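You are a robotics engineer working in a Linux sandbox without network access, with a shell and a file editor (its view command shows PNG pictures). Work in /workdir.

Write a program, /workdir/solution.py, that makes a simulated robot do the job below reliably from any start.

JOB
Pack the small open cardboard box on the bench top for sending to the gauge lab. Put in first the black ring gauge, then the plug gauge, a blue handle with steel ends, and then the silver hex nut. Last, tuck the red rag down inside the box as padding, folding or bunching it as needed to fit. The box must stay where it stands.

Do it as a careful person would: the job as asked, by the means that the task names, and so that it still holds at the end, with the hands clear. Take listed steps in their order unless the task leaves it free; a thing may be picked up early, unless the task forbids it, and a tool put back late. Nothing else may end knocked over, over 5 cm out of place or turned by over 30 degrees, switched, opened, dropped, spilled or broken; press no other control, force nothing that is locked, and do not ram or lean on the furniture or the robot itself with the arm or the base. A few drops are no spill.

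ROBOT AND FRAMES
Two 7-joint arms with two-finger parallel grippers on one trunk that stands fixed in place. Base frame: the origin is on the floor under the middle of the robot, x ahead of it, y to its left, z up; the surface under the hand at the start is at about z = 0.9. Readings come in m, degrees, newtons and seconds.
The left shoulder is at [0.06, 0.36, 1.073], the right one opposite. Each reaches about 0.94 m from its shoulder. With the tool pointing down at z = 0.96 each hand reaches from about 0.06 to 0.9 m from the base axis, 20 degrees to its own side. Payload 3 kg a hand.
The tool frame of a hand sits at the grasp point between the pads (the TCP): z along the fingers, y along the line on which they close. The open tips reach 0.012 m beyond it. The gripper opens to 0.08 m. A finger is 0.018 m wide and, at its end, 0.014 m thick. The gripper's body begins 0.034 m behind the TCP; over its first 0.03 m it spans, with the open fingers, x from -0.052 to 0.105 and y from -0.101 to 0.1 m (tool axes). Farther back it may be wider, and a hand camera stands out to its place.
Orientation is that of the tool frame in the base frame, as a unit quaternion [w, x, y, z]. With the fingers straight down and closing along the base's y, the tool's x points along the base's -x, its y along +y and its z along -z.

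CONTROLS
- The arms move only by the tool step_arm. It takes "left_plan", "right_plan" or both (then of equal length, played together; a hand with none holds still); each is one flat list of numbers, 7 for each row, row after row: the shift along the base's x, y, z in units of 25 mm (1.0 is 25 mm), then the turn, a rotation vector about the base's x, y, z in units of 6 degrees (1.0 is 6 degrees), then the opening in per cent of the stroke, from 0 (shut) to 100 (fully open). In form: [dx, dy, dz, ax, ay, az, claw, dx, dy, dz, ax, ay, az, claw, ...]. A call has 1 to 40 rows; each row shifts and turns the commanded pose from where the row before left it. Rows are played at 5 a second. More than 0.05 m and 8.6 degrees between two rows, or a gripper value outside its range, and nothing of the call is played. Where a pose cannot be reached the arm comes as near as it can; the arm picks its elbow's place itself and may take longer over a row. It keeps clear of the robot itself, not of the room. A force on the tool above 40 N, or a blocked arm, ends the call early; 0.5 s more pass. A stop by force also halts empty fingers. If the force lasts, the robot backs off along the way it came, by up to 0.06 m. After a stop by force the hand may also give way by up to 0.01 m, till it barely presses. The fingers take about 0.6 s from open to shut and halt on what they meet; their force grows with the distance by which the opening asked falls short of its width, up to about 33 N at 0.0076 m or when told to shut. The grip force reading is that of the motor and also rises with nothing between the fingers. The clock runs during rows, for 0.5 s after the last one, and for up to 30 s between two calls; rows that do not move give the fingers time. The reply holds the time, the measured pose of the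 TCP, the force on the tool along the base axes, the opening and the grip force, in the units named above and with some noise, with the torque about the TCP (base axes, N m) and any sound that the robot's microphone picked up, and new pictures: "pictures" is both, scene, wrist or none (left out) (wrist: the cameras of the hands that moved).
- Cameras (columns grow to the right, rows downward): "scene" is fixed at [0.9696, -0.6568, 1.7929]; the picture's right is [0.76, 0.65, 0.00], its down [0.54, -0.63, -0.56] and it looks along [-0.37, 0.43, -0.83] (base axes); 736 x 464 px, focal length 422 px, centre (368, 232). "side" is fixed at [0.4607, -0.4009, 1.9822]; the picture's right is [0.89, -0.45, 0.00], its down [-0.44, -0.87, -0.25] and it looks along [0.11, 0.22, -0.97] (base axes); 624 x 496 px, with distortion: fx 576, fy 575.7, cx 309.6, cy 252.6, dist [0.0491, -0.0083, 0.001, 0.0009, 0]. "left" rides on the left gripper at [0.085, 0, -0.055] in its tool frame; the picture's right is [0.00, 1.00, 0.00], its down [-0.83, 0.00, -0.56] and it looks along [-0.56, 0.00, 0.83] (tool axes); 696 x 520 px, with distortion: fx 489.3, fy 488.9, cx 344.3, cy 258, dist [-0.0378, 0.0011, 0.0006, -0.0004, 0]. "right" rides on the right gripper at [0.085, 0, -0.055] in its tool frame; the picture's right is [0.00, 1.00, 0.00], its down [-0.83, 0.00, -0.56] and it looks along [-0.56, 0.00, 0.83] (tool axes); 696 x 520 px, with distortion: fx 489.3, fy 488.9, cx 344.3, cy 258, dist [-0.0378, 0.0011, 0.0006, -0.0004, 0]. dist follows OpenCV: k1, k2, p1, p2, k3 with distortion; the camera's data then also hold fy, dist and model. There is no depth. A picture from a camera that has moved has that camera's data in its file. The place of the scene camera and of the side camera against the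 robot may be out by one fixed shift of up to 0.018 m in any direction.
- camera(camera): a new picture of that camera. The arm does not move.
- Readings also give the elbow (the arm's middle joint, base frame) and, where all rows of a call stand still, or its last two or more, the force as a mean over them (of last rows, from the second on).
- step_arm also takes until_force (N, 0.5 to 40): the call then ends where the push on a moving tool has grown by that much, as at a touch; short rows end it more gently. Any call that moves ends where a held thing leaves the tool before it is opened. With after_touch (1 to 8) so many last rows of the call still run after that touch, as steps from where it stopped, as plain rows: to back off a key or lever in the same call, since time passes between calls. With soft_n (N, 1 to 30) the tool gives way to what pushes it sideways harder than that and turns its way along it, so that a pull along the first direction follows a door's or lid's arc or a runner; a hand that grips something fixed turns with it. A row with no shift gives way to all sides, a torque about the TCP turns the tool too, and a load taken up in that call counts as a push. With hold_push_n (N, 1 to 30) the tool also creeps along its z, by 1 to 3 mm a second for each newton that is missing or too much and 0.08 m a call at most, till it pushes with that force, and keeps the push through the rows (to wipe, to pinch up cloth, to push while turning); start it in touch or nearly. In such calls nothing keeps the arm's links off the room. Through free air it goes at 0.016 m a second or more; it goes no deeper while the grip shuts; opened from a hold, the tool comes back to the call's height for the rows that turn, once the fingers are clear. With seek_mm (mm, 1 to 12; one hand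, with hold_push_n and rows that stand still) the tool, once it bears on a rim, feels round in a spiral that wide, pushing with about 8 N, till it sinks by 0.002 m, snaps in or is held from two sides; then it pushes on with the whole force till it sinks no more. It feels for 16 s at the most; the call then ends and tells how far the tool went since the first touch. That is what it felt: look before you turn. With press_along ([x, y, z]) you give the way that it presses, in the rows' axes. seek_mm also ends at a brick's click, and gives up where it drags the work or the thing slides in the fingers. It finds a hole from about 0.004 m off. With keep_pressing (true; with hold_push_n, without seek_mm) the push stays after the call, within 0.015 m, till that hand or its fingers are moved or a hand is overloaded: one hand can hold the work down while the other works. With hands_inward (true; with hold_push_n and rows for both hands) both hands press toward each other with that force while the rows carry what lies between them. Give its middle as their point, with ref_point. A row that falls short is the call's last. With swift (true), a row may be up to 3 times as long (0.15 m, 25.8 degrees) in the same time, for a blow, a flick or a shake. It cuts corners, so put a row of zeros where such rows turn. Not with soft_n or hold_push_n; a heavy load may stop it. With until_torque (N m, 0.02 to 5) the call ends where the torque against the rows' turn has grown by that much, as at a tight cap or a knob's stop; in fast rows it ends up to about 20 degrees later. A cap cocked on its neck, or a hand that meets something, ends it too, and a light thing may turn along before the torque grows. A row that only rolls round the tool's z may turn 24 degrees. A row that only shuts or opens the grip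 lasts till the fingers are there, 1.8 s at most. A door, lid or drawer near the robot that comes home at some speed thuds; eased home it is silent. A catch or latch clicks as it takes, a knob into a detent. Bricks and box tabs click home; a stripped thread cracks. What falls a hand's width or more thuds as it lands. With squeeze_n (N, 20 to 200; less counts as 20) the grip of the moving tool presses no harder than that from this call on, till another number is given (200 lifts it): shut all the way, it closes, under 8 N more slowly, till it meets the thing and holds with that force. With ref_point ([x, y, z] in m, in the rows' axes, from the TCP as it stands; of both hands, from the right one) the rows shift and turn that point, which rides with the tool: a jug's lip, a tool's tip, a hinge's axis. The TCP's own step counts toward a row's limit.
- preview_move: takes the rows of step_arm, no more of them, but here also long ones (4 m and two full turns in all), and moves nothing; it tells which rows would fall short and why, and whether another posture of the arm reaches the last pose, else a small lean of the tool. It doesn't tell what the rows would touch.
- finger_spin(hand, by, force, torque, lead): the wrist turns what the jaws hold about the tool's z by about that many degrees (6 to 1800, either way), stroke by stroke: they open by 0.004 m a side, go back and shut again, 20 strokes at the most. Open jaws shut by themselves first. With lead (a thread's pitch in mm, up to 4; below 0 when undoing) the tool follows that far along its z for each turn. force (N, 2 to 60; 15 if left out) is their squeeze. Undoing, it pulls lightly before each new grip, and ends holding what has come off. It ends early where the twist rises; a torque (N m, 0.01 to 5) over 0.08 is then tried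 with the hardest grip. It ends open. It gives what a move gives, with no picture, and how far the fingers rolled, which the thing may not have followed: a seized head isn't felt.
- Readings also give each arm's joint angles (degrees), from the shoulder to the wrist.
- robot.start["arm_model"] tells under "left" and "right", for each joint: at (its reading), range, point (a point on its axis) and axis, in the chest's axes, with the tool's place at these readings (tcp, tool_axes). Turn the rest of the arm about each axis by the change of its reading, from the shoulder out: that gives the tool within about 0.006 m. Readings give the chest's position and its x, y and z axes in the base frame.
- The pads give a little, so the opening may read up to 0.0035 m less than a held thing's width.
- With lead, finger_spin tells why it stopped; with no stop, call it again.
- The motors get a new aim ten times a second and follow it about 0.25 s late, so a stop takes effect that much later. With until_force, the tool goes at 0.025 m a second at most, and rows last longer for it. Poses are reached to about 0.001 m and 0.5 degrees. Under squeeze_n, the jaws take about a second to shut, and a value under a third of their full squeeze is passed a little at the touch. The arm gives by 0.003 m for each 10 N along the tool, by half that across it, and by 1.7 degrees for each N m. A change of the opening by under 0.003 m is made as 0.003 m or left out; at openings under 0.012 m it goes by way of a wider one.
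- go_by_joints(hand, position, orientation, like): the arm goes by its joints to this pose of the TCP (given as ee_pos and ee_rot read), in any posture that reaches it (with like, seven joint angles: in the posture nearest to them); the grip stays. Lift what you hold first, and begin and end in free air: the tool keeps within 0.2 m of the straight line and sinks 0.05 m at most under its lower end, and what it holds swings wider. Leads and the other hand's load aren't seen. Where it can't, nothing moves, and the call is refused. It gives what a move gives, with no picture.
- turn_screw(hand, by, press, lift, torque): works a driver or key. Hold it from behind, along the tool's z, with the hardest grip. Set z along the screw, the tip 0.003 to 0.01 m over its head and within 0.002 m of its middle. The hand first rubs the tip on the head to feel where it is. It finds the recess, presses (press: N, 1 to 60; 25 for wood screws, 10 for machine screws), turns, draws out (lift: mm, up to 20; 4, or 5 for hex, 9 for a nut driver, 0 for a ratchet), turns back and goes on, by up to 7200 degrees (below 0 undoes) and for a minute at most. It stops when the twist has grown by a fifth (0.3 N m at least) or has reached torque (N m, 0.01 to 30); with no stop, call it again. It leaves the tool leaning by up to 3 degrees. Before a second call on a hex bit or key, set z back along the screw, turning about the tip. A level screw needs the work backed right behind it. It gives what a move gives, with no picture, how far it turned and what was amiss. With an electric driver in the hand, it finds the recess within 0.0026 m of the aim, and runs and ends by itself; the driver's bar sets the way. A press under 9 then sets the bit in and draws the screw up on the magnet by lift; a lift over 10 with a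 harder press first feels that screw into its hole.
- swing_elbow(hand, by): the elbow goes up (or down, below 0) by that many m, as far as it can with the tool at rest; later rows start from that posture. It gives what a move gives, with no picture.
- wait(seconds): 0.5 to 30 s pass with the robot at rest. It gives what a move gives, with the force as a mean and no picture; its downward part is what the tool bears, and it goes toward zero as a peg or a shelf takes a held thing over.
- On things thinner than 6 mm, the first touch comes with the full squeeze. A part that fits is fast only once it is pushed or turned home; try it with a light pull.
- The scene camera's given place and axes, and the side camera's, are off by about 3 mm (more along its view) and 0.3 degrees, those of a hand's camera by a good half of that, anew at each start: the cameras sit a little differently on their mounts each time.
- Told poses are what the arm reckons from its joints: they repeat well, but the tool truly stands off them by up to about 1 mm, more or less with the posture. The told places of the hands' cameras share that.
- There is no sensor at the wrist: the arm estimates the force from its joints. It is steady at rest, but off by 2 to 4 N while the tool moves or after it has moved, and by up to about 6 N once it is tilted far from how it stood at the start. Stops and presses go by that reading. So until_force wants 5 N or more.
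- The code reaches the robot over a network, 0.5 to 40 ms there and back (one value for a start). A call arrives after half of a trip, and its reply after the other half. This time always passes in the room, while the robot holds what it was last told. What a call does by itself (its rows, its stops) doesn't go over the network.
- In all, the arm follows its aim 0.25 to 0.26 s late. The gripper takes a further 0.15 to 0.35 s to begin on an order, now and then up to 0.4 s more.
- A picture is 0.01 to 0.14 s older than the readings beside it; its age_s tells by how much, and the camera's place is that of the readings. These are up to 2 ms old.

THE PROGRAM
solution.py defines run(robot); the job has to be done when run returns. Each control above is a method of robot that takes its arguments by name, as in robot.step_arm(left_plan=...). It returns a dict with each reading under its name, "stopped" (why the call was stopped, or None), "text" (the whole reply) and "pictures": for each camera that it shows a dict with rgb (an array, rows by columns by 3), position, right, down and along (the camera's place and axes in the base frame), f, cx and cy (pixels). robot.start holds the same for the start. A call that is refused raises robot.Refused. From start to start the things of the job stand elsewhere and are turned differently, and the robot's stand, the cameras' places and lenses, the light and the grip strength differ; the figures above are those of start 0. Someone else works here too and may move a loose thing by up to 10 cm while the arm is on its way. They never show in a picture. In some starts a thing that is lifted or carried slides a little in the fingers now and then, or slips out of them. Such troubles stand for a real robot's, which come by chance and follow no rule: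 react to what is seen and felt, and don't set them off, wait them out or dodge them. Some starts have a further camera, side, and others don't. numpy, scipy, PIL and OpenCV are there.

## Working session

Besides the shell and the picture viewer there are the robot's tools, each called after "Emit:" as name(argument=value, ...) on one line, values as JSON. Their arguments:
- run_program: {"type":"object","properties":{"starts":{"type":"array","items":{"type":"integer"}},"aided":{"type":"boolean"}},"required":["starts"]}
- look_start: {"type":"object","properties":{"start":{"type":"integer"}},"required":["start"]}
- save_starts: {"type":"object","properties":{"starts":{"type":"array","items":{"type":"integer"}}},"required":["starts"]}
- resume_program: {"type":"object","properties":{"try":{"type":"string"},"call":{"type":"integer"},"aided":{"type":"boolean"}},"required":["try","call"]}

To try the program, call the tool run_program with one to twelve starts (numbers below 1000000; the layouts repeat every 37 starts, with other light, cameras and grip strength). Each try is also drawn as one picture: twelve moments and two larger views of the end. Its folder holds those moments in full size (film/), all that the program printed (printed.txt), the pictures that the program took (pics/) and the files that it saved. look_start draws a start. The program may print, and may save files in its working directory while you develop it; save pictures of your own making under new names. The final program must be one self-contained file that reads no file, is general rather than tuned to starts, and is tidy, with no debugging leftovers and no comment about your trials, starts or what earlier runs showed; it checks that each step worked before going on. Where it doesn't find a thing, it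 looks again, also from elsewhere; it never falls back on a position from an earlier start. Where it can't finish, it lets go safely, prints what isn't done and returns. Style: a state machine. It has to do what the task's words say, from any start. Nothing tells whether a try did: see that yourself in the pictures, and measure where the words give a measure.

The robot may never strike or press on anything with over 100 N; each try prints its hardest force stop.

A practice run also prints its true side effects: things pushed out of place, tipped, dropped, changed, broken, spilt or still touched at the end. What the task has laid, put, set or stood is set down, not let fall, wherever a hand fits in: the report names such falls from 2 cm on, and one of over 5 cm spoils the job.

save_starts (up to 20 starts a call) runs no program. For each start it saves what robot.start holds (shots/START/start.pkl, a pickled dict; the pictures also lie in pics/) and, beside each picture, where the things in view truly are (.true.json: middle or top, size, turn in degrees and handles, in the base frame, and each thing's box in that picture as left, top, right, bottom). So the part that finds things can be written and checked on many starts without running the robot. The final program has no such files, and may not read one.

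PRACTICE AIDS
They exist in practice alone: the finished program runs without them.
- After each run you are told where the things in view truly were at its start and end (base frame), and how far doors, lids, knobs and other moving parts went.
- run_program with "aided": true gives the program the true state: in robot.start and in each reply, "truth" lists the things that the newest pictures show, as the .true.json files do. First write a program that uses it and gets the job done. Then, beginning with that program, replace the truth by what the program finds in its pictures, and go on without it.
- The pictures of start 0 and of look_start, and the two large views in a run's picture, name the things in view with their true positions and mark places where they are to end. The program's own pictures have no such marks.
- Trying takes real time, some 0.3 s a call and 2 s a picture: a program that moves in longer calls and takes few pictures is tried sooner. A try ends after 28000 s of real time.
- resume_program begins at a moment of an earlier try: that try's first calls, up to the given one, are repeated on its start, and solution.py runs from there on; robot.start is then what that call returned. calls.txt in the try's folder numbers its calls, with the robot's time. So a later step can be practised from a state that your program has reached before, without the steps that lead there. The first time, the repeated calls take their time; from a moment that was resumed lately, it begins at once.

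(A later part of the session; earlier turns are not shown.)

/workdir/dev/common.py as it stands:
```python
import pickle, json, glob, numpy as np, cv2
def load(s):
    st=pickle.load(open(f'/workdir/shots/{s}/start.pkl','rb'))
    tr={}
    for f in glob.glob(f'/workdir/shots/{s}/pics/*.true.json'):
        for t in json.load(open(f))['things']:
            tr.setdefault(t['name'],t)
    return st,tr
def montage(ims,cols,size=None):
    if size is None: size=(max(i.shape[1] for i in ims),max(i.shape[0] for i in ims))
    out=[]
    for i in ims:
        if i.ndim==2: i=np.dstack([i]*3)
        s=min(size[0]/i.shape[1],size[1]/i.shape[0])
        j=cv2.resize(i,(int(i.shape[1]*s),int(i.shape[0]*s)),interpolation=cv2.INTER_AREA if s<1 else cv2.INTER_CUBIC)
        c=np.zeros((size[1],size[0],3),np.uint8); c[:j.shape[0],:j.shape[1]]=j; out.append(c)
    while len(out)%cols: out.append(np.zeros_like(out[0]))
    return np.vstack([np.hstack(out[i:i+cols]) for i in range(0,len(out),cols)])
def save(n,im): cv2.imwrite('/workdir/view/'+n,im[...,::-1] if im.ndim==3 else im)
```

View /workdir/view/a.png

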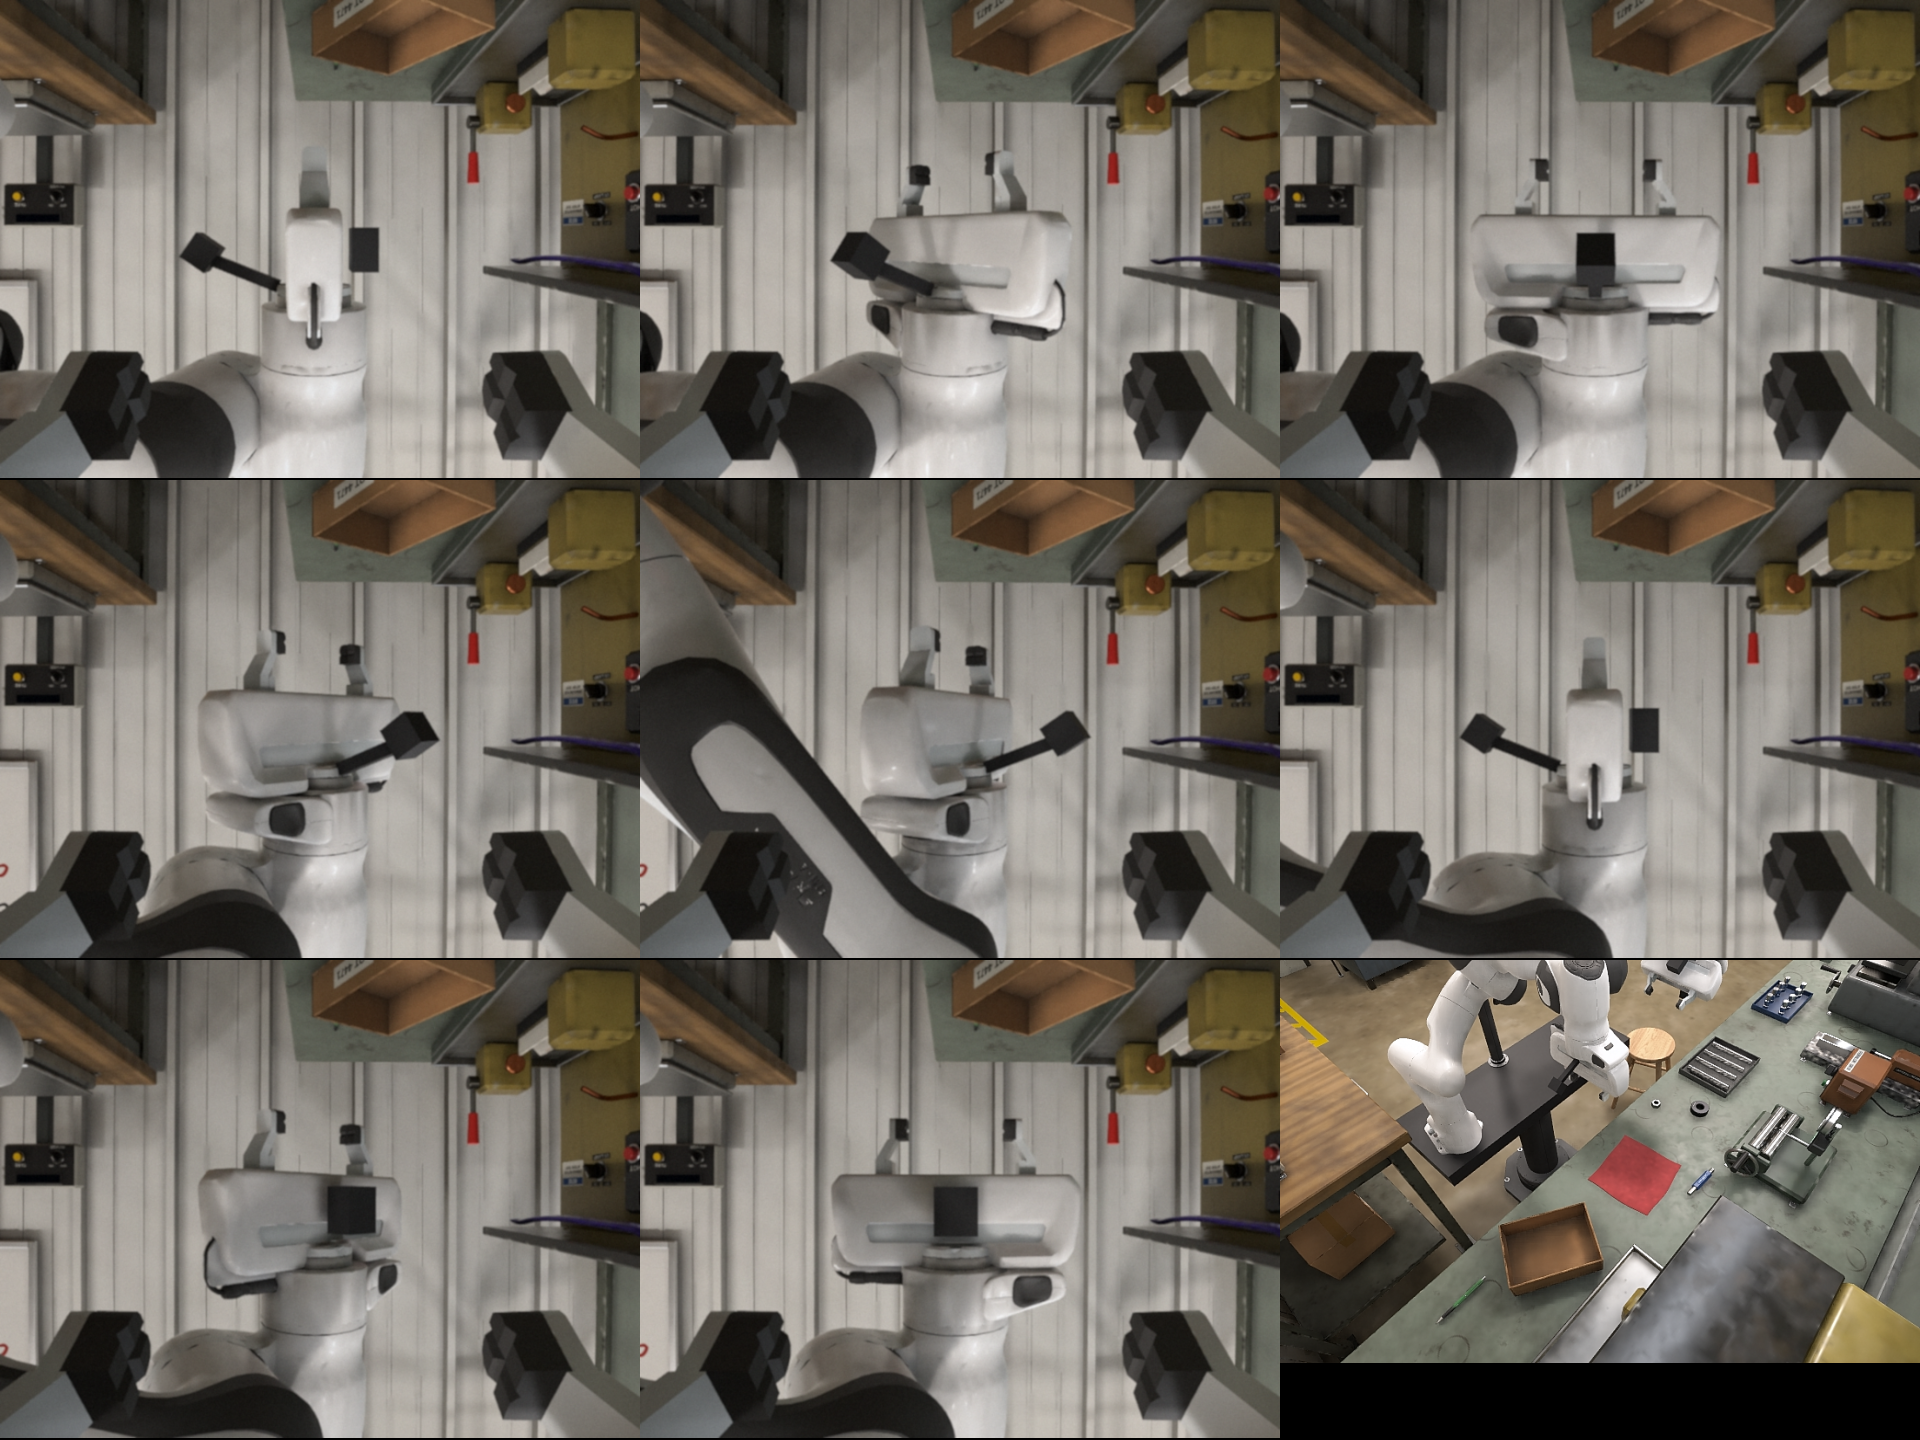

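```bash
cd /workdir/dev; cat >> common.py <<'E'
from scipy.spatial.transform import Rotation as Rot
def project(cam,P):
    P=np.asarray(P,float); d=P-cam['position']
    z=d@cam['along']; x=d@cam['right']/z; y=d@cam['down']/z
    k=cam.get('dist')
    if k is not None:
        r2=x*x+y*y; s=1+k[0]*r2+k[1]*r2*r2
        x,y=x*s+2*k[2]*x*y+k[3]*(r2+2*x*x), y*s+k[2]*(r2+2*y*y)+2*k[3]*x*y
    return np.stack([cam['f']*x+cam['cx'],cam.get('fy',cam['f'])*y+cam['cy']],-1)
def pose(r,h):
    q=r[h+'_ee_rot']; return np.array(r[h+'_ee_pos']),Rot.from_quat([q[1],q[2],q[3],q[0]]).as_matrix()
E
python3 -c "
from common import *
sh=pickle.load(open('../runs/002_start0/shots.pkl','rb'))
ims=[]
for i,ax in ((0,0),(7,1)):
    r,c=sh[i]; p,R=pose(r,'right')
    u=np.arange(-0.12,0.12,0.0003); w=np.arange(-0.2,0.02,0.0003)
    U,W=np.meshgrid(u,w); P=p+U[...,None]*R[:,ax]+W[...,None]*R[:,2]
    m=project(c,P).astype(np.float32); im=cv2.remap(c['rgb'],m[...,0],m[...,1],cv2.INTER_CUBIC)
    for a in np.arange(-0.12,0.121,0.02):
        x=int((a+0.12)/0.0003); cv2.line(im,(x,0),(x,im.shape[0]),(0,255,0),1); cv2.putText(im,f'{a*1000:.0f}',(x,12),0,0.4,(255,0,0))
    for a in np.arange(-0.2,0.021,0.02):
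        y=int((a+0.2)/0.0003); cv2.line(im,(0,y),(im.shape[1],y),(0,255,0),1); cv2.putText(im,f'{a*1000:.0f}',(0,y),0,0.4,(255,0,0))
    ims.append(im)
save('a.png',np.hstack(ims))"
```

```text
(no output)
```

View /workdir/view/a.png

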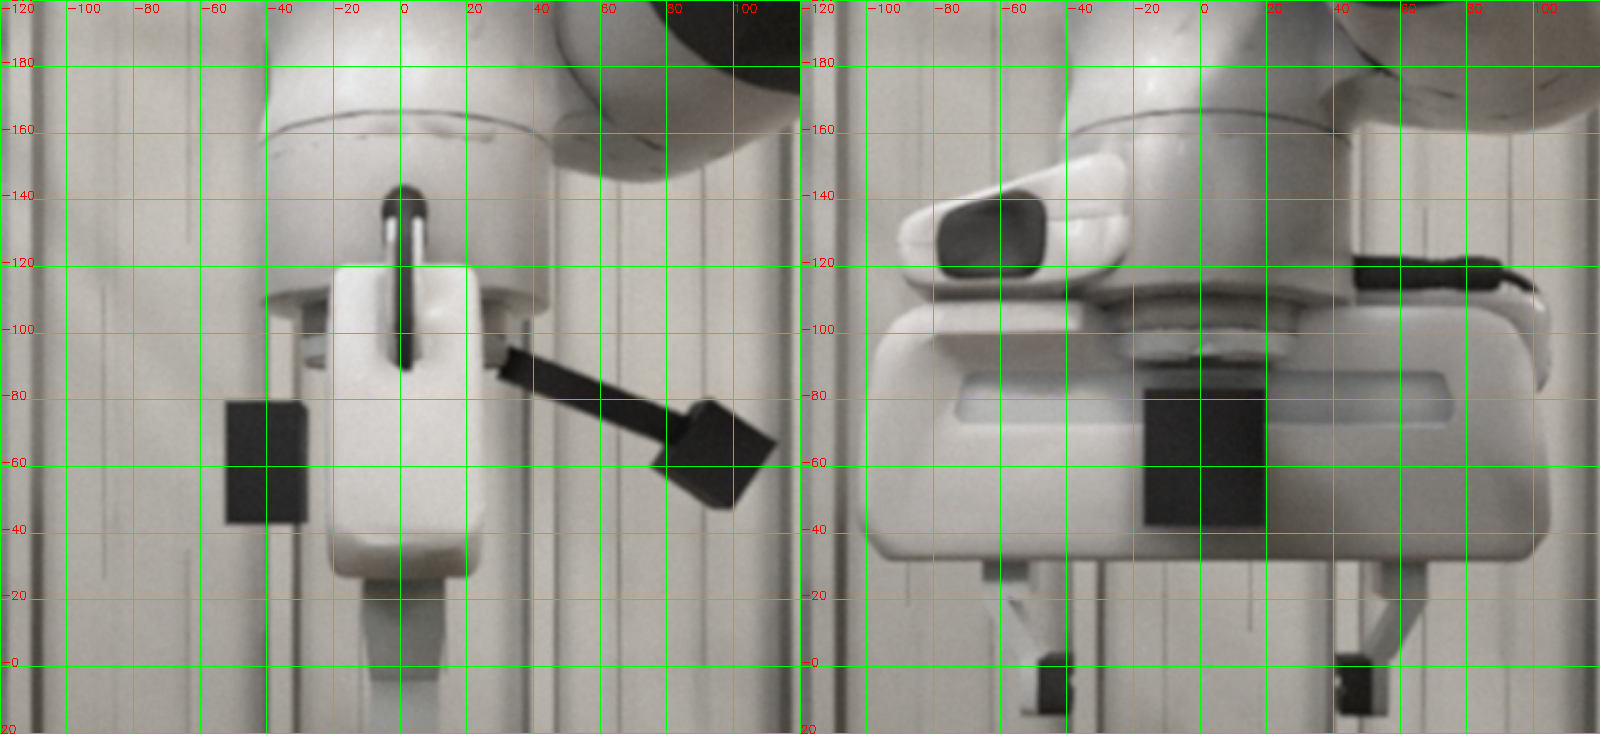

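```bash
cd /workdir
cat > dev/mot.py <<'E'
import numpy as np, pickle
from scipy.spatial.transform import Rotation as Rot
DOWN=Rot.from_quat([0,1,0,0])
def rot(yaw,roll=0,pitch=0): return Rot.from_euler('ZXY',[yaw,roll,-pitch],degrees=True)*DOWN
class M:
    def __init__(s,robot):
        s.robot=robot; s.r=robot.start; s.shots=[]; s.ang={'left':np.zeros(3),'right':np.zeros(3)}; s.truth=robot.start.get('truth')
    def pose(s,h):
        q=s.r[h+'_ee_rot']; return np.array(s.r[h+'_ee_pos']),Rot.from_quat([q[1],q[2],q[3],q[0]])
    def go(s,h,p,ang=None,claw=100,step=0.035,**k):
        p0,R0=s.pose(h); d=np.array(p)-p0; a0=s.ang[h]; a1=a0 if ang is None else np.array(ang,float)
        n=int(max(1,np.ceil(np.linalg.norm(d)/step),np.ceil(np.abs(a1-a0).sum()/7)))
        rows=[]
        for i in range(1,n+1):
            R=rot(*(a0+(a1-a0)*i/n)); rows+=list(d/n/0.025)+list((R*R0.inv()).as_rotvec(degrees=True)/6)+[claw]; R0=R
        for i in range(0,len(rows),280): s.r=s.robot.step_arm(**{h+'_plan':[float(v) for v in rows[i:i+280]]},**k)
        s.ang[h]=a1; s.log(h); return s.r
    def log(s,h):
        r=s.r; print(r['time_s'],h,r[h+'_ee_pos'],'F',r[h+'_ft_force'],'w',r[h+'_grip_width'],r[h+'_gripper_force'],'q',r[h+'_joint angles'],r['stopped'])
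    def snap(s,c):
        r=s.robot.camera(camera=c); s.shots.append(({k:v for k,v in s.r.items() if k not in('pictures','text')},dict(r['pictures'][c],name=c,truth=r.get('truth')))); return r
    def dump(s): pickle.dump(s.shots,open('shots.pkl','wb'))
E
cat > solution.py <<'E'
import sys; sys.path.insert(0,'/workdir/dev')
from mot import *
def run(robot):
    m=M(robot)
    m.go('right',[0.45,-0.5,1.25])
    for p,a in [([0.70,0.18,1.15],(0,0,0)),([0.74,0.05,1.15],(0,0,-10)),([0.74,0.3,1.15],(0,0,-10)),([0.74,0.16,1.0],(0,0,20)),([0.72,0.02,1.0],(0,0,20)),([0.78,0.36,1.1],(-50,0,0)),([0.62,0.4,1.15],(0,0,-30)),([0.6,0.3,1.3],(0,0,10))]:
        m.go('left',p,a); m.snap('left')
    m.go('left',[0.45,0.5,1.25],(0,0,0))
    for p,a in [([0.78,-0.1,1.08],(60,0,0)),([0.80,-0.14,1.03],(90,0,15)),([0.6,-0.2,1.2],(0,0,0)),([0.55,-0.3,1.3],(0,0,40)),([0.55,-0.6,1.3],(0,0,40)),([0.55,-0.5,1.45],(0,0,30)),([0.55,-0.1,1.3],(-45,0,40)),([0.6,-0.5,1.2],(0,0,0)),([0.62,-0.48,1.15],(0,0,-25)),([0.6,-0.7,1.15],(0,0,0))]:
        m.go('right',p,a); m.snap('right')
    m.dump()
E
```

```text
(no output)
```

Emit:
run_program(starts=[0])

```text
start 0: the program ran to its end; ended at 50 s after 38 calls; force stops 0; side effects: none; picture: runs/003_start0/film.png
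truly, at the start (base frame, m): ring gauge middle [0.688, 0.177, 0.91], turned -78.0 degrees; shipping box middle [0.67, -0.478, 0.935], turned -122.0 degrees; plug gauge middle [0.841, -0.056, 0.91], turned -93.0 degrees; hex nut middle [0.568, 0.102, 0.907], turned 150.0 degrees; shop rag middle [0.683, -0.152, 0.901], its own corners [[0.57, -0.063, 0.901], [0.592, -0.259, 0.901], [0.789, -0.238, 0.901], [0.767, -0.042, 0.901]], 100% lying open; shaft middle [0.632, 0.316, 0.915], turned -91.0 degrees; shaft middle [0.628, 0.373, 0.915], turned -90.0 degrees; run-out tester front roller middle [0.9, 0.18, 0.97], turned to 0.0 degrees (shut 0.0, open 360.0); parts tray middle [0.63, 0.4, 0.912], turned -90.0 degrees; run-out tester dial plunger middle [0.948, 0.18, 0.993], slid to -0.0 (shut 0.0, open 0.006); run-out tester rear roller middle [0.94, 0.18, 0.97], turned to 0.0 degrees (shut 0.0, open 360.0); run-out tester crank middle [0.901, 0.021, 0.98], turned to 0.0 degrees (shut 0.0, open 360.0); shaft middle [0.629, 0.427, 0.915], turned -90.0 degrees; shaft middle [0.63, 0.483, 0.915], turned -90.0 degrees
truly, at the end (base frame, m): ring gauge middle [0.688, 0.177, 0.91], turned -78.0 degrees; shipping box middle [0.67, -0.478, 0.935], turned -122.0 degrees; plug gauge middle [0.841, -0.056, 0.91], turned -93.0 degrees; hex nut middle [0.568, 0.102, 0.907], turned 150.0 degrees; shop rag middle [0.683, -0.152, 0.901], its own corners [[0.57, -0.063, 0.901], [0.592, -0.259, 0.901], [0.789, -0.238, 0.901], [0.767, -0.042, 0.901]], 100% lying open; pen middle [0.592, -0.7, 0.905], turned -90.0 degrees; crack tester clamp lever middle [0.886, -0.77, 1.07], turned to 0.0 degrees (shut 0.0, open 60.0); shaft middle [0.63, 0.483, 0.915], turned -90.0 degrees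; crack tester sprung tail contact middle [0.95, -0.711, 0.986], slid to 0.0 (shut 0.0, open 0.007); shaft middle [0.629, 0.427, 0.915], turned -90.0 degrees; crack tester tail quill middle [0.95, -0.755, 0.986], slid to 0.0 (shut 0.0, open 0.044); shaft middle [0.628, 0.373, 0.915], turned -90.0 degrees; parts tray middle [0.63, 0.4, 0.912], turned -90.0 degrees; shaft middle [0.632, 0.316, 0.915], turned -91.0 degrees
truly, parts that move: run-out tester front roller turns from 0 (shut) to 360 (open) degrees: 0 at the start, 0 to 0 on the way, 0 at the end; run-out tester dial plunger slides from 0 (shut) to 6 (open) mm: -0 at the start, -0 to -0 on the way, -0 at the end; run-out tester rear roller turns from 0 (shut) to 360 (open) degrees: 0 at the start, 0 to 0 on the way, 0 at the end; run-out tester crank turns from 0 (shut) to 360 (open) degrees: 0 at the start, 0 to 0 on the way, 0 at the end; roughness tester power switch turns from 0 (shut) to 70 (open) degrees: 0 at the start, 0 to 0 on the way, 0 at the end; roughness tester trace button slides from 0 (shut) to 5 (open) mm: -0 at the start, -0 to -0 on the way, -0 at the end; wipes drawer slides from 0 (shut) to 368 (open) mm: -0 at the start, -0 to -0 on the way, -0 at the end; crack tester clamp lever turns from 0 (shut) to 60 (open) degrees: 0 at the start, 0 to 0 on the way, 0 at the end
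2.0 right [0.4493, -0.5002, 1.25] F [0.2, 1.0, 0.5] w 0.0801 0.0 q [-5.1, -26.2, -11.3, 118.4, -4.9, 87.4, -15.2] None
2.9 left [0.7001, 0.1801, 1.1502] F [0.1, 0.0, -0.2] w 0.0801 0.0 q [11.7, 19.9, 5.0, 80.1, -1.7, 80.2, 16.7] None
5.0 left [0.7275, 0.0883, 1.1502] F [0.8, -0.5, -1.0] w 0.0801 0.0 q [19.9, 51.3, 4.7, 26.9, -0.9, 108.4, 23.0] None
7.7 left [0.7399, 0.297, 1.1499] F [-0.6, 0.0, -2.1] w 0.0801 0.0 q [3.8, 34.6, 2.1, 55.4, -0.3, 99.7, 5.3] None
9.5 left [0.7404, 0.161, 0.9999] F [-0.1, 1.1, -0.2] w 0.0801 0.1 q [15.4, 23.5, 1.7, 103.0, -11.0, 35.0, 25.2] None
11.1 left [0.7194, 0.0199, 0.9997] F [-0.9, -0.3, -1.0] w 0.0801 0.0 q [27.2, 29.7, 1.7, 92.7, -16.2, 40.9, 39.1] None
14.0 left [0.7803, 0.3608, 1.0999] F [-0.5, 0.6, -0.5] w 0.0801 0.1 q [-5.8, 33.2, 8.6, 67.1, -4.8, 80.4, -47.9] None
17.7 left [0.6192, 0.4001, 1.1498] F [0.8, -0.7, 0.4] w 0.0801 0.0 q [-3.1, 22.7, -0.3, 73.5, -1.9, 114.0, -3.5] None
19.6 left [0.6004, 0.2998, 1.2994] F [-1.9, 0.3, -1.4] w 0.0801 0.1 q [2.0, -8.0, 4.2, 96.8, -0.3, 80.9, 6.2] None
21.8 left [0.4494, 0.4998, 1.2493] F [0.1, -1.9, -0.7] w 0.0801 0.1 q [-6.4, -26.1, -10.2, 118.6, -4.6, 87.1, -15.6] None
25.5 right [0.78, -0.1003, 1.0808] F [-0.8, 0.2, 0.2] w 0.0801 0.0 q [16.8, 48.1, 6.4, 44.6, -4.5, 87.3, -38.7] None
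27.5 right [0.8007, -0.1387, 1.0293] F [-1.6, -0.1, 0.8] w 0.0801 0.0 q [3.8, 44.9, 16.0, 60.9, 3.1, 71.4, -76.2] None
31.1 right [0.6001, -0.2014, 1.1998] F [0.4, 0.2, 0.4] w 0.0801 0.1 q [10.5, 0.0, 5.8, 99.5, 0.1, 80.6, 16.8] None
32.9 right [0.5504, -0.2999, 1.3003] F [2.1, 2.1, 0.3] w 0.0801 0.1 q [6.7, -32.2, 1.1, 131.5, -6.6, 41.1, 10.9] None
35.2 right [0.5503, -0.5999, 1.3005] F [1.3, 2.1, 0.7] w 0.0801 0.1 q [10.7, -26.3, -33.9, 121.2, 2.1, 44.1, -26.2] None
37.7 right [0.5501, -0.5017, 1.4495] F [0.1, 1.5, 1.2] w 0.0801 0.0 q [10.9, -19.0, -22.5, 91.0, -0.9, 76.5, -12.4] None
40.9 right [0.5499, -0.099, 1.3008] F [0.4, 0.4, 1.0] w 0.0801 0.0 q [6.9, -5.5, 32.3, 97.5, -36.9, 84.2, 87.3] None
44.9 right [0.6008, -0.4981, 1.1988] F [-0.9, -0.4, 0.4] w 0.0801 0.0 q [-1.5, -0.8, -12.7, 100.6, -0.1, 80.4, -14.1] None
47.0 right [0.6195, -0.4811, 1.1505] F [-2.4, -0.8, 1.4] w 0.0801 0.0 q [-1.1, 20.6, -11.8, 76.9, -1.6, 107.3, -13.4] None
49.7 right [0.6013, -0.6986, 1.1495] F [-1.0, -0.2, 1.0] w 0.0801 0.2 q [-16.1, 15.1, -18.5, 87.9, 4.8, 78.0, -34.9] None
```

```bash
cd /workdir; d=$(ls -d runs/* | tail -1); cat $d/printed.txt; cd dev; python3 -c "
from common import *
sh=pickle.load(open('../$d/shots.pkl','rb'))
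ims=[]
for i,(r,p) in enumerate(sh):
    im=p['rgb'].copy(); cv2.putText(im,str(i),(10,30),0,1,(255,255,0),2); ims.append(im)
save('a.png',montage(ims,4,(480,360)))"
```

```text
2.0 right [0.4493, -0.5002, 1.25] F [0.2, 1.0, 0.5] w 0.0801 0.0 q [-5.1, -26.2, -11.3, 118.4, -4.9, 87.4, -15.2] None
2.9 left [0.7001, 0.1801, 1.1502] F [0.1, 0.0, -0.2] w 0.0801 0.0 q [11.7, 19.9, 5.0, 80.1, -1.7, 80.2, 16.7] None
5.0 left [0.7275, 0.0883, 1.1502] F [0.8, -0.5, -1.0] w 0.0801 0.0 q [19.9, 51.3, 4.7, 26.9, -0.9, 108.4, 23.0] None
7.7 left [0.7399, 0.297, 1.1499] F [-0.6, 0.0, -2.1] w 0.0801 0.0 q [3.8, 34.6, 2.1, 55.4, -0.3, 99.7, 5.3] None
9.5 left [0.7404, 0.161, 0.9999] F [-0.1, 1.1, -0.2] w 0.0801 0.1 q [15.4, 23.5, 1.7, 103.0, -11.0, 35.0, 25.2] None
11.1 left [0.7194, 0.0199, 0.9997] F [-0.9, -0.3, -1.0] w 0.0801 0.0 q [27.2, 29.7, 1.7, 92.7, -16.2, 40.9, 39.1] None
14.0 left [0.7803, 0.3608, 1.0999] F [-0.5, 0.6, -0.5] w 0.0801 0.1 q [-5.8, 33.2, 8.6, 67.1, -4.8, 80.4, -47.9] None
17.7 left [0.6192, 0.4001, 1.1498] F [0.8, -0.7, 0.4] w 0.0801 0.0 q [-3.1, 22.7, -0.3, 73.5, -1.9, 114.0, -3.5] None
19.6 left [0.6004, 0.2998, 1.2994] F [-1.9, 0.3, -1.4] w 0.0801 0.1 q [2.0, -8.0, 4.2, 96.8, -0.3, 80.9, 6.2] None
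21.8 left [0.4494, 0.4998, 1.2493] F [0.1, -1.9, -0.7] w 0.0801 0.1 q [-6.4, -26.1, -10.2, 118.6, -4.6, 87.1, -15.6] None
25.5 right [0.78, -0.1003, 1.0808] F [-0.8, 0.2, 0.2] w 0.0801 0.0 q [16.8, 48.1, 6.4, 44.6, -4.5, 87.3, -38.7] None
27.5 right [0.8007, -0.1387, 1.0293] F [-1.6, -0.1, 0.8] w 0.0801 0.0 q [3.8, 44.9, 16.0, 60.9, 3.1, 71.4, -76.2] None
31.1 right [0.6001, -0.2014, 1.1998] F [0.4, 0.2, 0.4] w 0.0801 0.1 q [10.5, 0.0, 5.8, 99.5, 0.1, 80.6, 16.8] None
32.9 right [0.5504, -0.2999, 1.3003] F [2.1, 2.1, 0.3] w 0.0801 0.1 q [6.7, -32.2, 1.1, 131.5, -6.6, 41.1, 10.9] None
35.2 right [0.5503, -0.5999, 1.3005] F [1.3, 2.1, 0.7] w 0.0801 0.1 q [10.7, -26.3, -33.9, 121.2, 2.1, 44.1, -26.2] None
37.7 right [0.5501, -0.5017, 1.4495] F [0.1, 1.5, 1.2] w 0.0801 0.0 q [10.9, -19.0, -22.5, 91.0, -0.9, 76.5, -12.4] None
40.9 right [0.5499, -0.099, 1.3008] F [0.4, 0.4, 1.0] w 0.0801 0.0 q [6.9, -5.5, 32.3, 97.5, -36.9, 84.2, 87.3] None
44.9 right [0.6008, -0.4981, 1.1988] F [-0.9, -0.4, 0.4] w 0.0801 0.0 q [-1.5, -0.8, -12.7, 100.6, -0.1, 80.4, -14.1] None
47.0 right [0.6195, -0.4811, 1.1505] F [-2.4, -0.8, 1.4] w 0.0801 0.0 q [-1.1, 20.6, -11.8, 76.9, -1.6, 107.3, -13.4] None
49.7 right [0.6013, -0.6986, 1.1495] F [-1.0, -0.2, 1.0] w 0.0801 0.2 q [-16.1, 15.1, -18.5, 87.9, 4.8, 78.0, -34.9] None
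```

View /workdir/view/a.png

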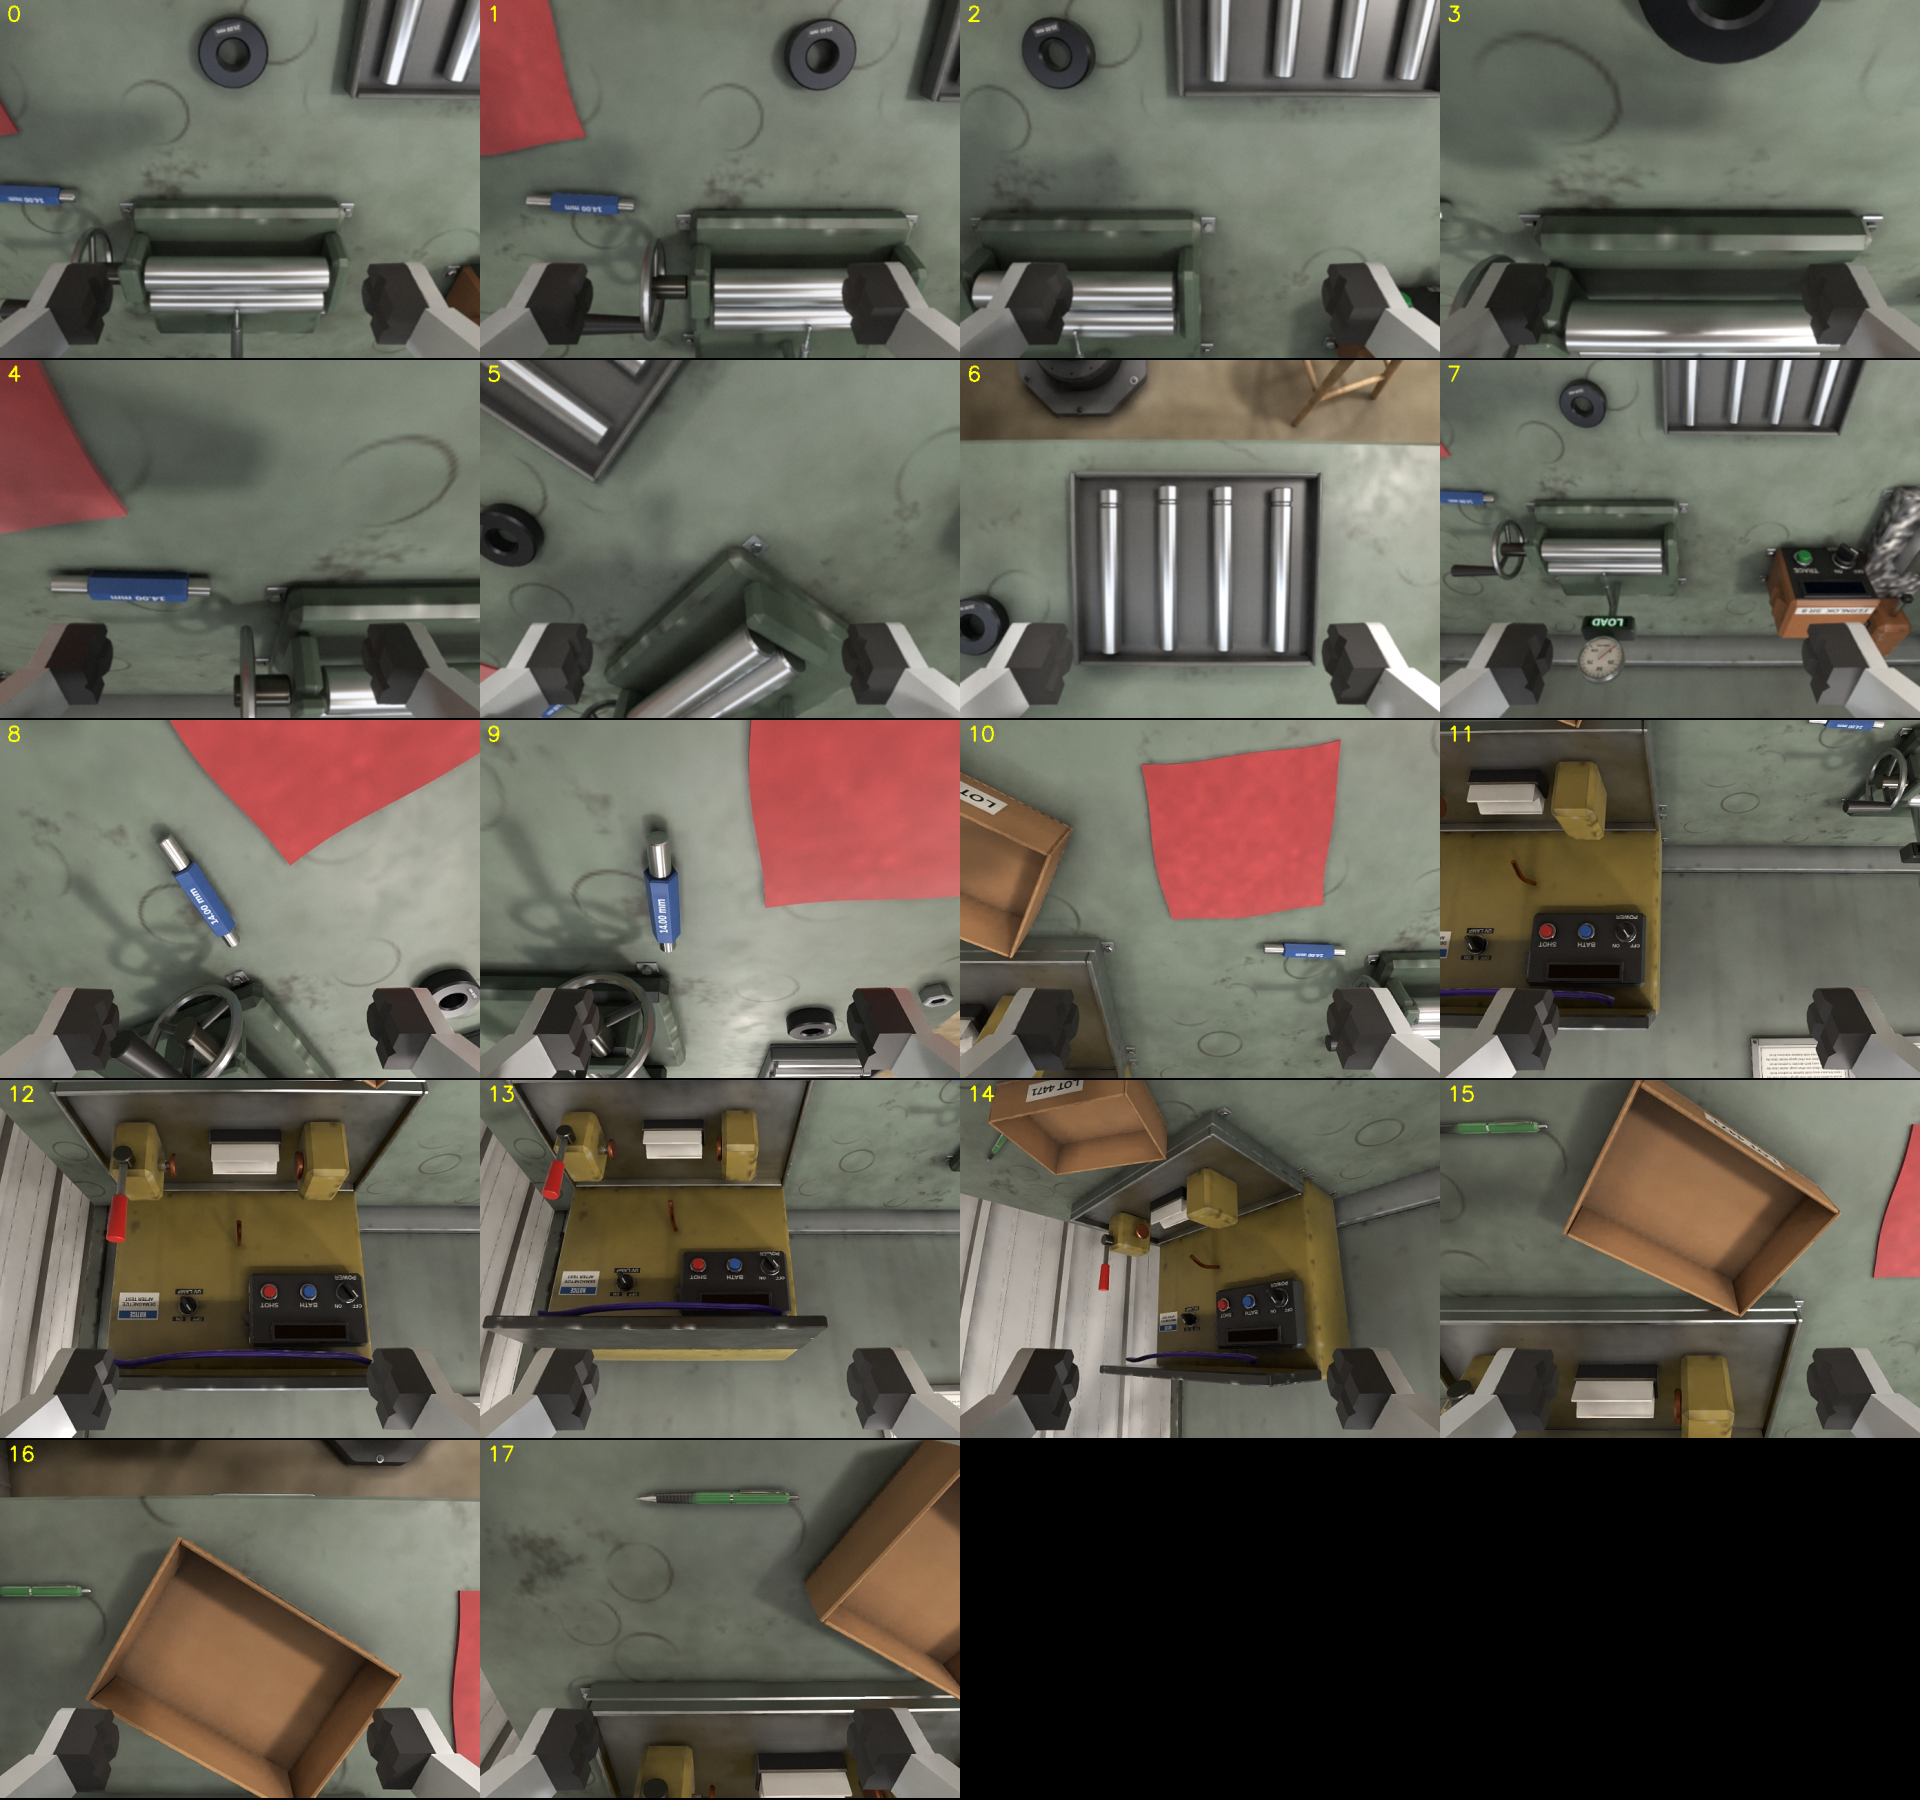

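```bash
cd /workdir/dev; cat >> common.py <<'E'
def ray(cam,uv):
    K=np.array([[cam['f'],0,cam['cx']],[0,cam.get('fy',cam['f']),cam['cy']],[0,0,1]])
    x,y=cv2.undistortPoints(np.array([[uv]],float),K,np.array(cam.get('dist',np.zeros(5)),float))[0,0]
    d=x*cam['right']+y*cam['down']+cam['along']; return d/np.linalg.norm(d)
def tri(obs):
    A=np.zeros((3,3));b=np.zeros(3)
    for c,uv in obs:
        d=ray(c,uv); M=np.eye(3)-np.outer(d,d); A+=M; b+=M@c['position']
    p=np.linalg.solve(A,b); return p.round(4),[round(float(np.linalg.norm(project(c,p)-uv)),1) for c,uv in obs]
E
python3 -c "
from common import *
sh=[p for r,p in pickle.load(open('../runs/003_start0/shots.pkl','rb'))]
def T(n,*pts):
    obs=[]
    for x,y in pts:
        i=(y//360)*4+x//480; obs.append((sh[i],np.array([x%480,y%360])/0.6897))
    print(n,*tri(obs))
T('hood R',(826,1322),(1272,1382),(1648,1021))
T('hood L',(484,1322),(1103,1369))
T('pan R',(424,1093),(1213,1133),(1799,1320),(1647,730))
T('pan L',(57,1093),(1072,1220),(590,1718))
T('lever top',(116,1241),(551,1198),(1104,1290))
T('lever hub',(122,1154),(568,1133),(1113,1240))
T('head top R',(347,1180),(756,1168),(1237,1208))
T('clamp -y',(128,210),(684,222),(1529,217),(1523,506),(236,978),(647,969),(1374,960))
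T('clamp +y',(347,210),(912,220),(1208,224),(1873,218),(755,544),(1683,508))
T('dial',(1601,659),(1601,659))
T('crank tip',(1455,570),(1846,808))
T('hub',(645,288),(1503,549),(240,690),(1884,776))
T('rag c',(18,131),(585,136),(126,514),(290,863),(765,906),(1323,904))
T('box c',(1839,1212),(400,1677),(1071,827))
T('box c2',(1741,1315),(1013,956))
T('box c3',(1565,1234),(87,1698),(823,1621))
"

```

```text
hood R [ 0.9487 -0.3377  1.3282] [1.4, 3.0, 1.9]
hood L [ 0.9582 -0.8646  1.327 ] [1.4, 0.8]
pan R [ 0.8265 -0.3418  0.9431] [1.5, 1.0, 2.2, 1.5]
pan L [ 0.8245 -0.8463  0.9499] [3.2, 0.2, 2.9]
lever top [ 0.8925 -0.7692  1.1387] [0.3, 1.0, 0.6]
lever hub [ 0.9036 -0.7753  0.9962] [4.4, 5.0, 4.8]
head top R [ 0.9772 -0.4176  1.0033] [8.0, 6.4, 1.1]
clamp -y [0.8643 0.0493 0.9033] [4.6, 3.5, 8.4, 9.8, 4.1, 5.0, 5.4]
clamp +y [0.866  0.3091 0.8998] [2.0, 3.0, 1.7, 5.2, 2.2, 2.2]
dial [0.473  0.3082 1.3543] [0.0, 0.0]
crank tip [ 0.8974 -0.0416  1.0157] [2.6, 2.7]
hub [0.8924 0.02   0.9699] [7.0, 1.9, 3.9, 5.1]
rag c [ 0.765  -0.0418  0.9013] [1.8, 0.8, 0.8, 0.4, 2.2, 2.0]
box c [ 0.6617 -0.3306  0.9385] [13.9, 11.3, 24.2]
box c2 [ 0.7949 -0.4231  0.9638] [0.3, 0.3]
box c3 [ 0.6795 -0.6082  0.9688] [1.7, 2.0, 0.6]
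```

```bash
cd /workdir/dev; cat > ov.py <<'E'
from common import *
import itertools,sys
sh=[p for r,p in pickle.load(open('../runs/003_start0/shots.pkl','rb'))]
def boxl(lo,hi):
    c=np.array(list(itertools.product(*zip(lo,hi)))); L=[]
    for i in range(8):
        for b in (1,2,4):
            if not i&b: L.append(np.linspace(c[i],c[i|b],12))
    return L
def circ(c,r,ax=1):
    t=np.linspace(0,2*np.pi,40); P=np.tile(np.array(c,float),(40,1)); o=[i for i in range(3) if i!=ax]; P[:,o[0]]+=r*np.cos(t); P[:,o[1]]+=r*np.sin(t); return [P]
def draw(c,L,k=2,col=(255,255,0)):
    im=cv2.resize(c['rgb'],None,fx=k,fy=k,interpolation=cv2.INTER_CUBIC)
    im=(255*(im/255.)**0.7).astype(np.uint8)
    for l in L:
        if ((l-c['position'])@c['along']).min()<0.02: continue
        cv2.polylines(im,[((project(c,l)+0.5)*k*16).astype(np.int32)],False,col,1,cv2.LINE_AA,4)
    return im
if __name__=='__main__':
    L=boxl((0.85,0.06,0.9),(1.09,0.30,0.92))+boxl((0.87,0.062,0.92),(0.97,0.082,0.99))+boxl((0.87,0.278,0.92),(0.97,0.298,0.99))
    L+=circ((0.9,0.09,0.97),0.018)+circ((0.9,0.27,0.97),0.018)+circ((0.94,0.09,0.97),0.018)+circ((0.94,0.27,0.97),0.018)
    L+=circ((0.9,0.025,0.97),0.055)+circ((0.9,-0.042,1.015),0.009)+circ((0.9,0.02,1.015),0.007)
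    L+=boxl((1.0,0.15,0.92),(1.05,0.21,1.14))
    st,_=load(7); c7=dict(st['pictures']['scene']); c7['position']=c7['position']+[0.001,0,0]
    save('a.png',montage([draw(sh[i],L) for i in (1,7,8,9)],2,(1000,750)))
E
python3 ov.py
```

```text
(no output)
```

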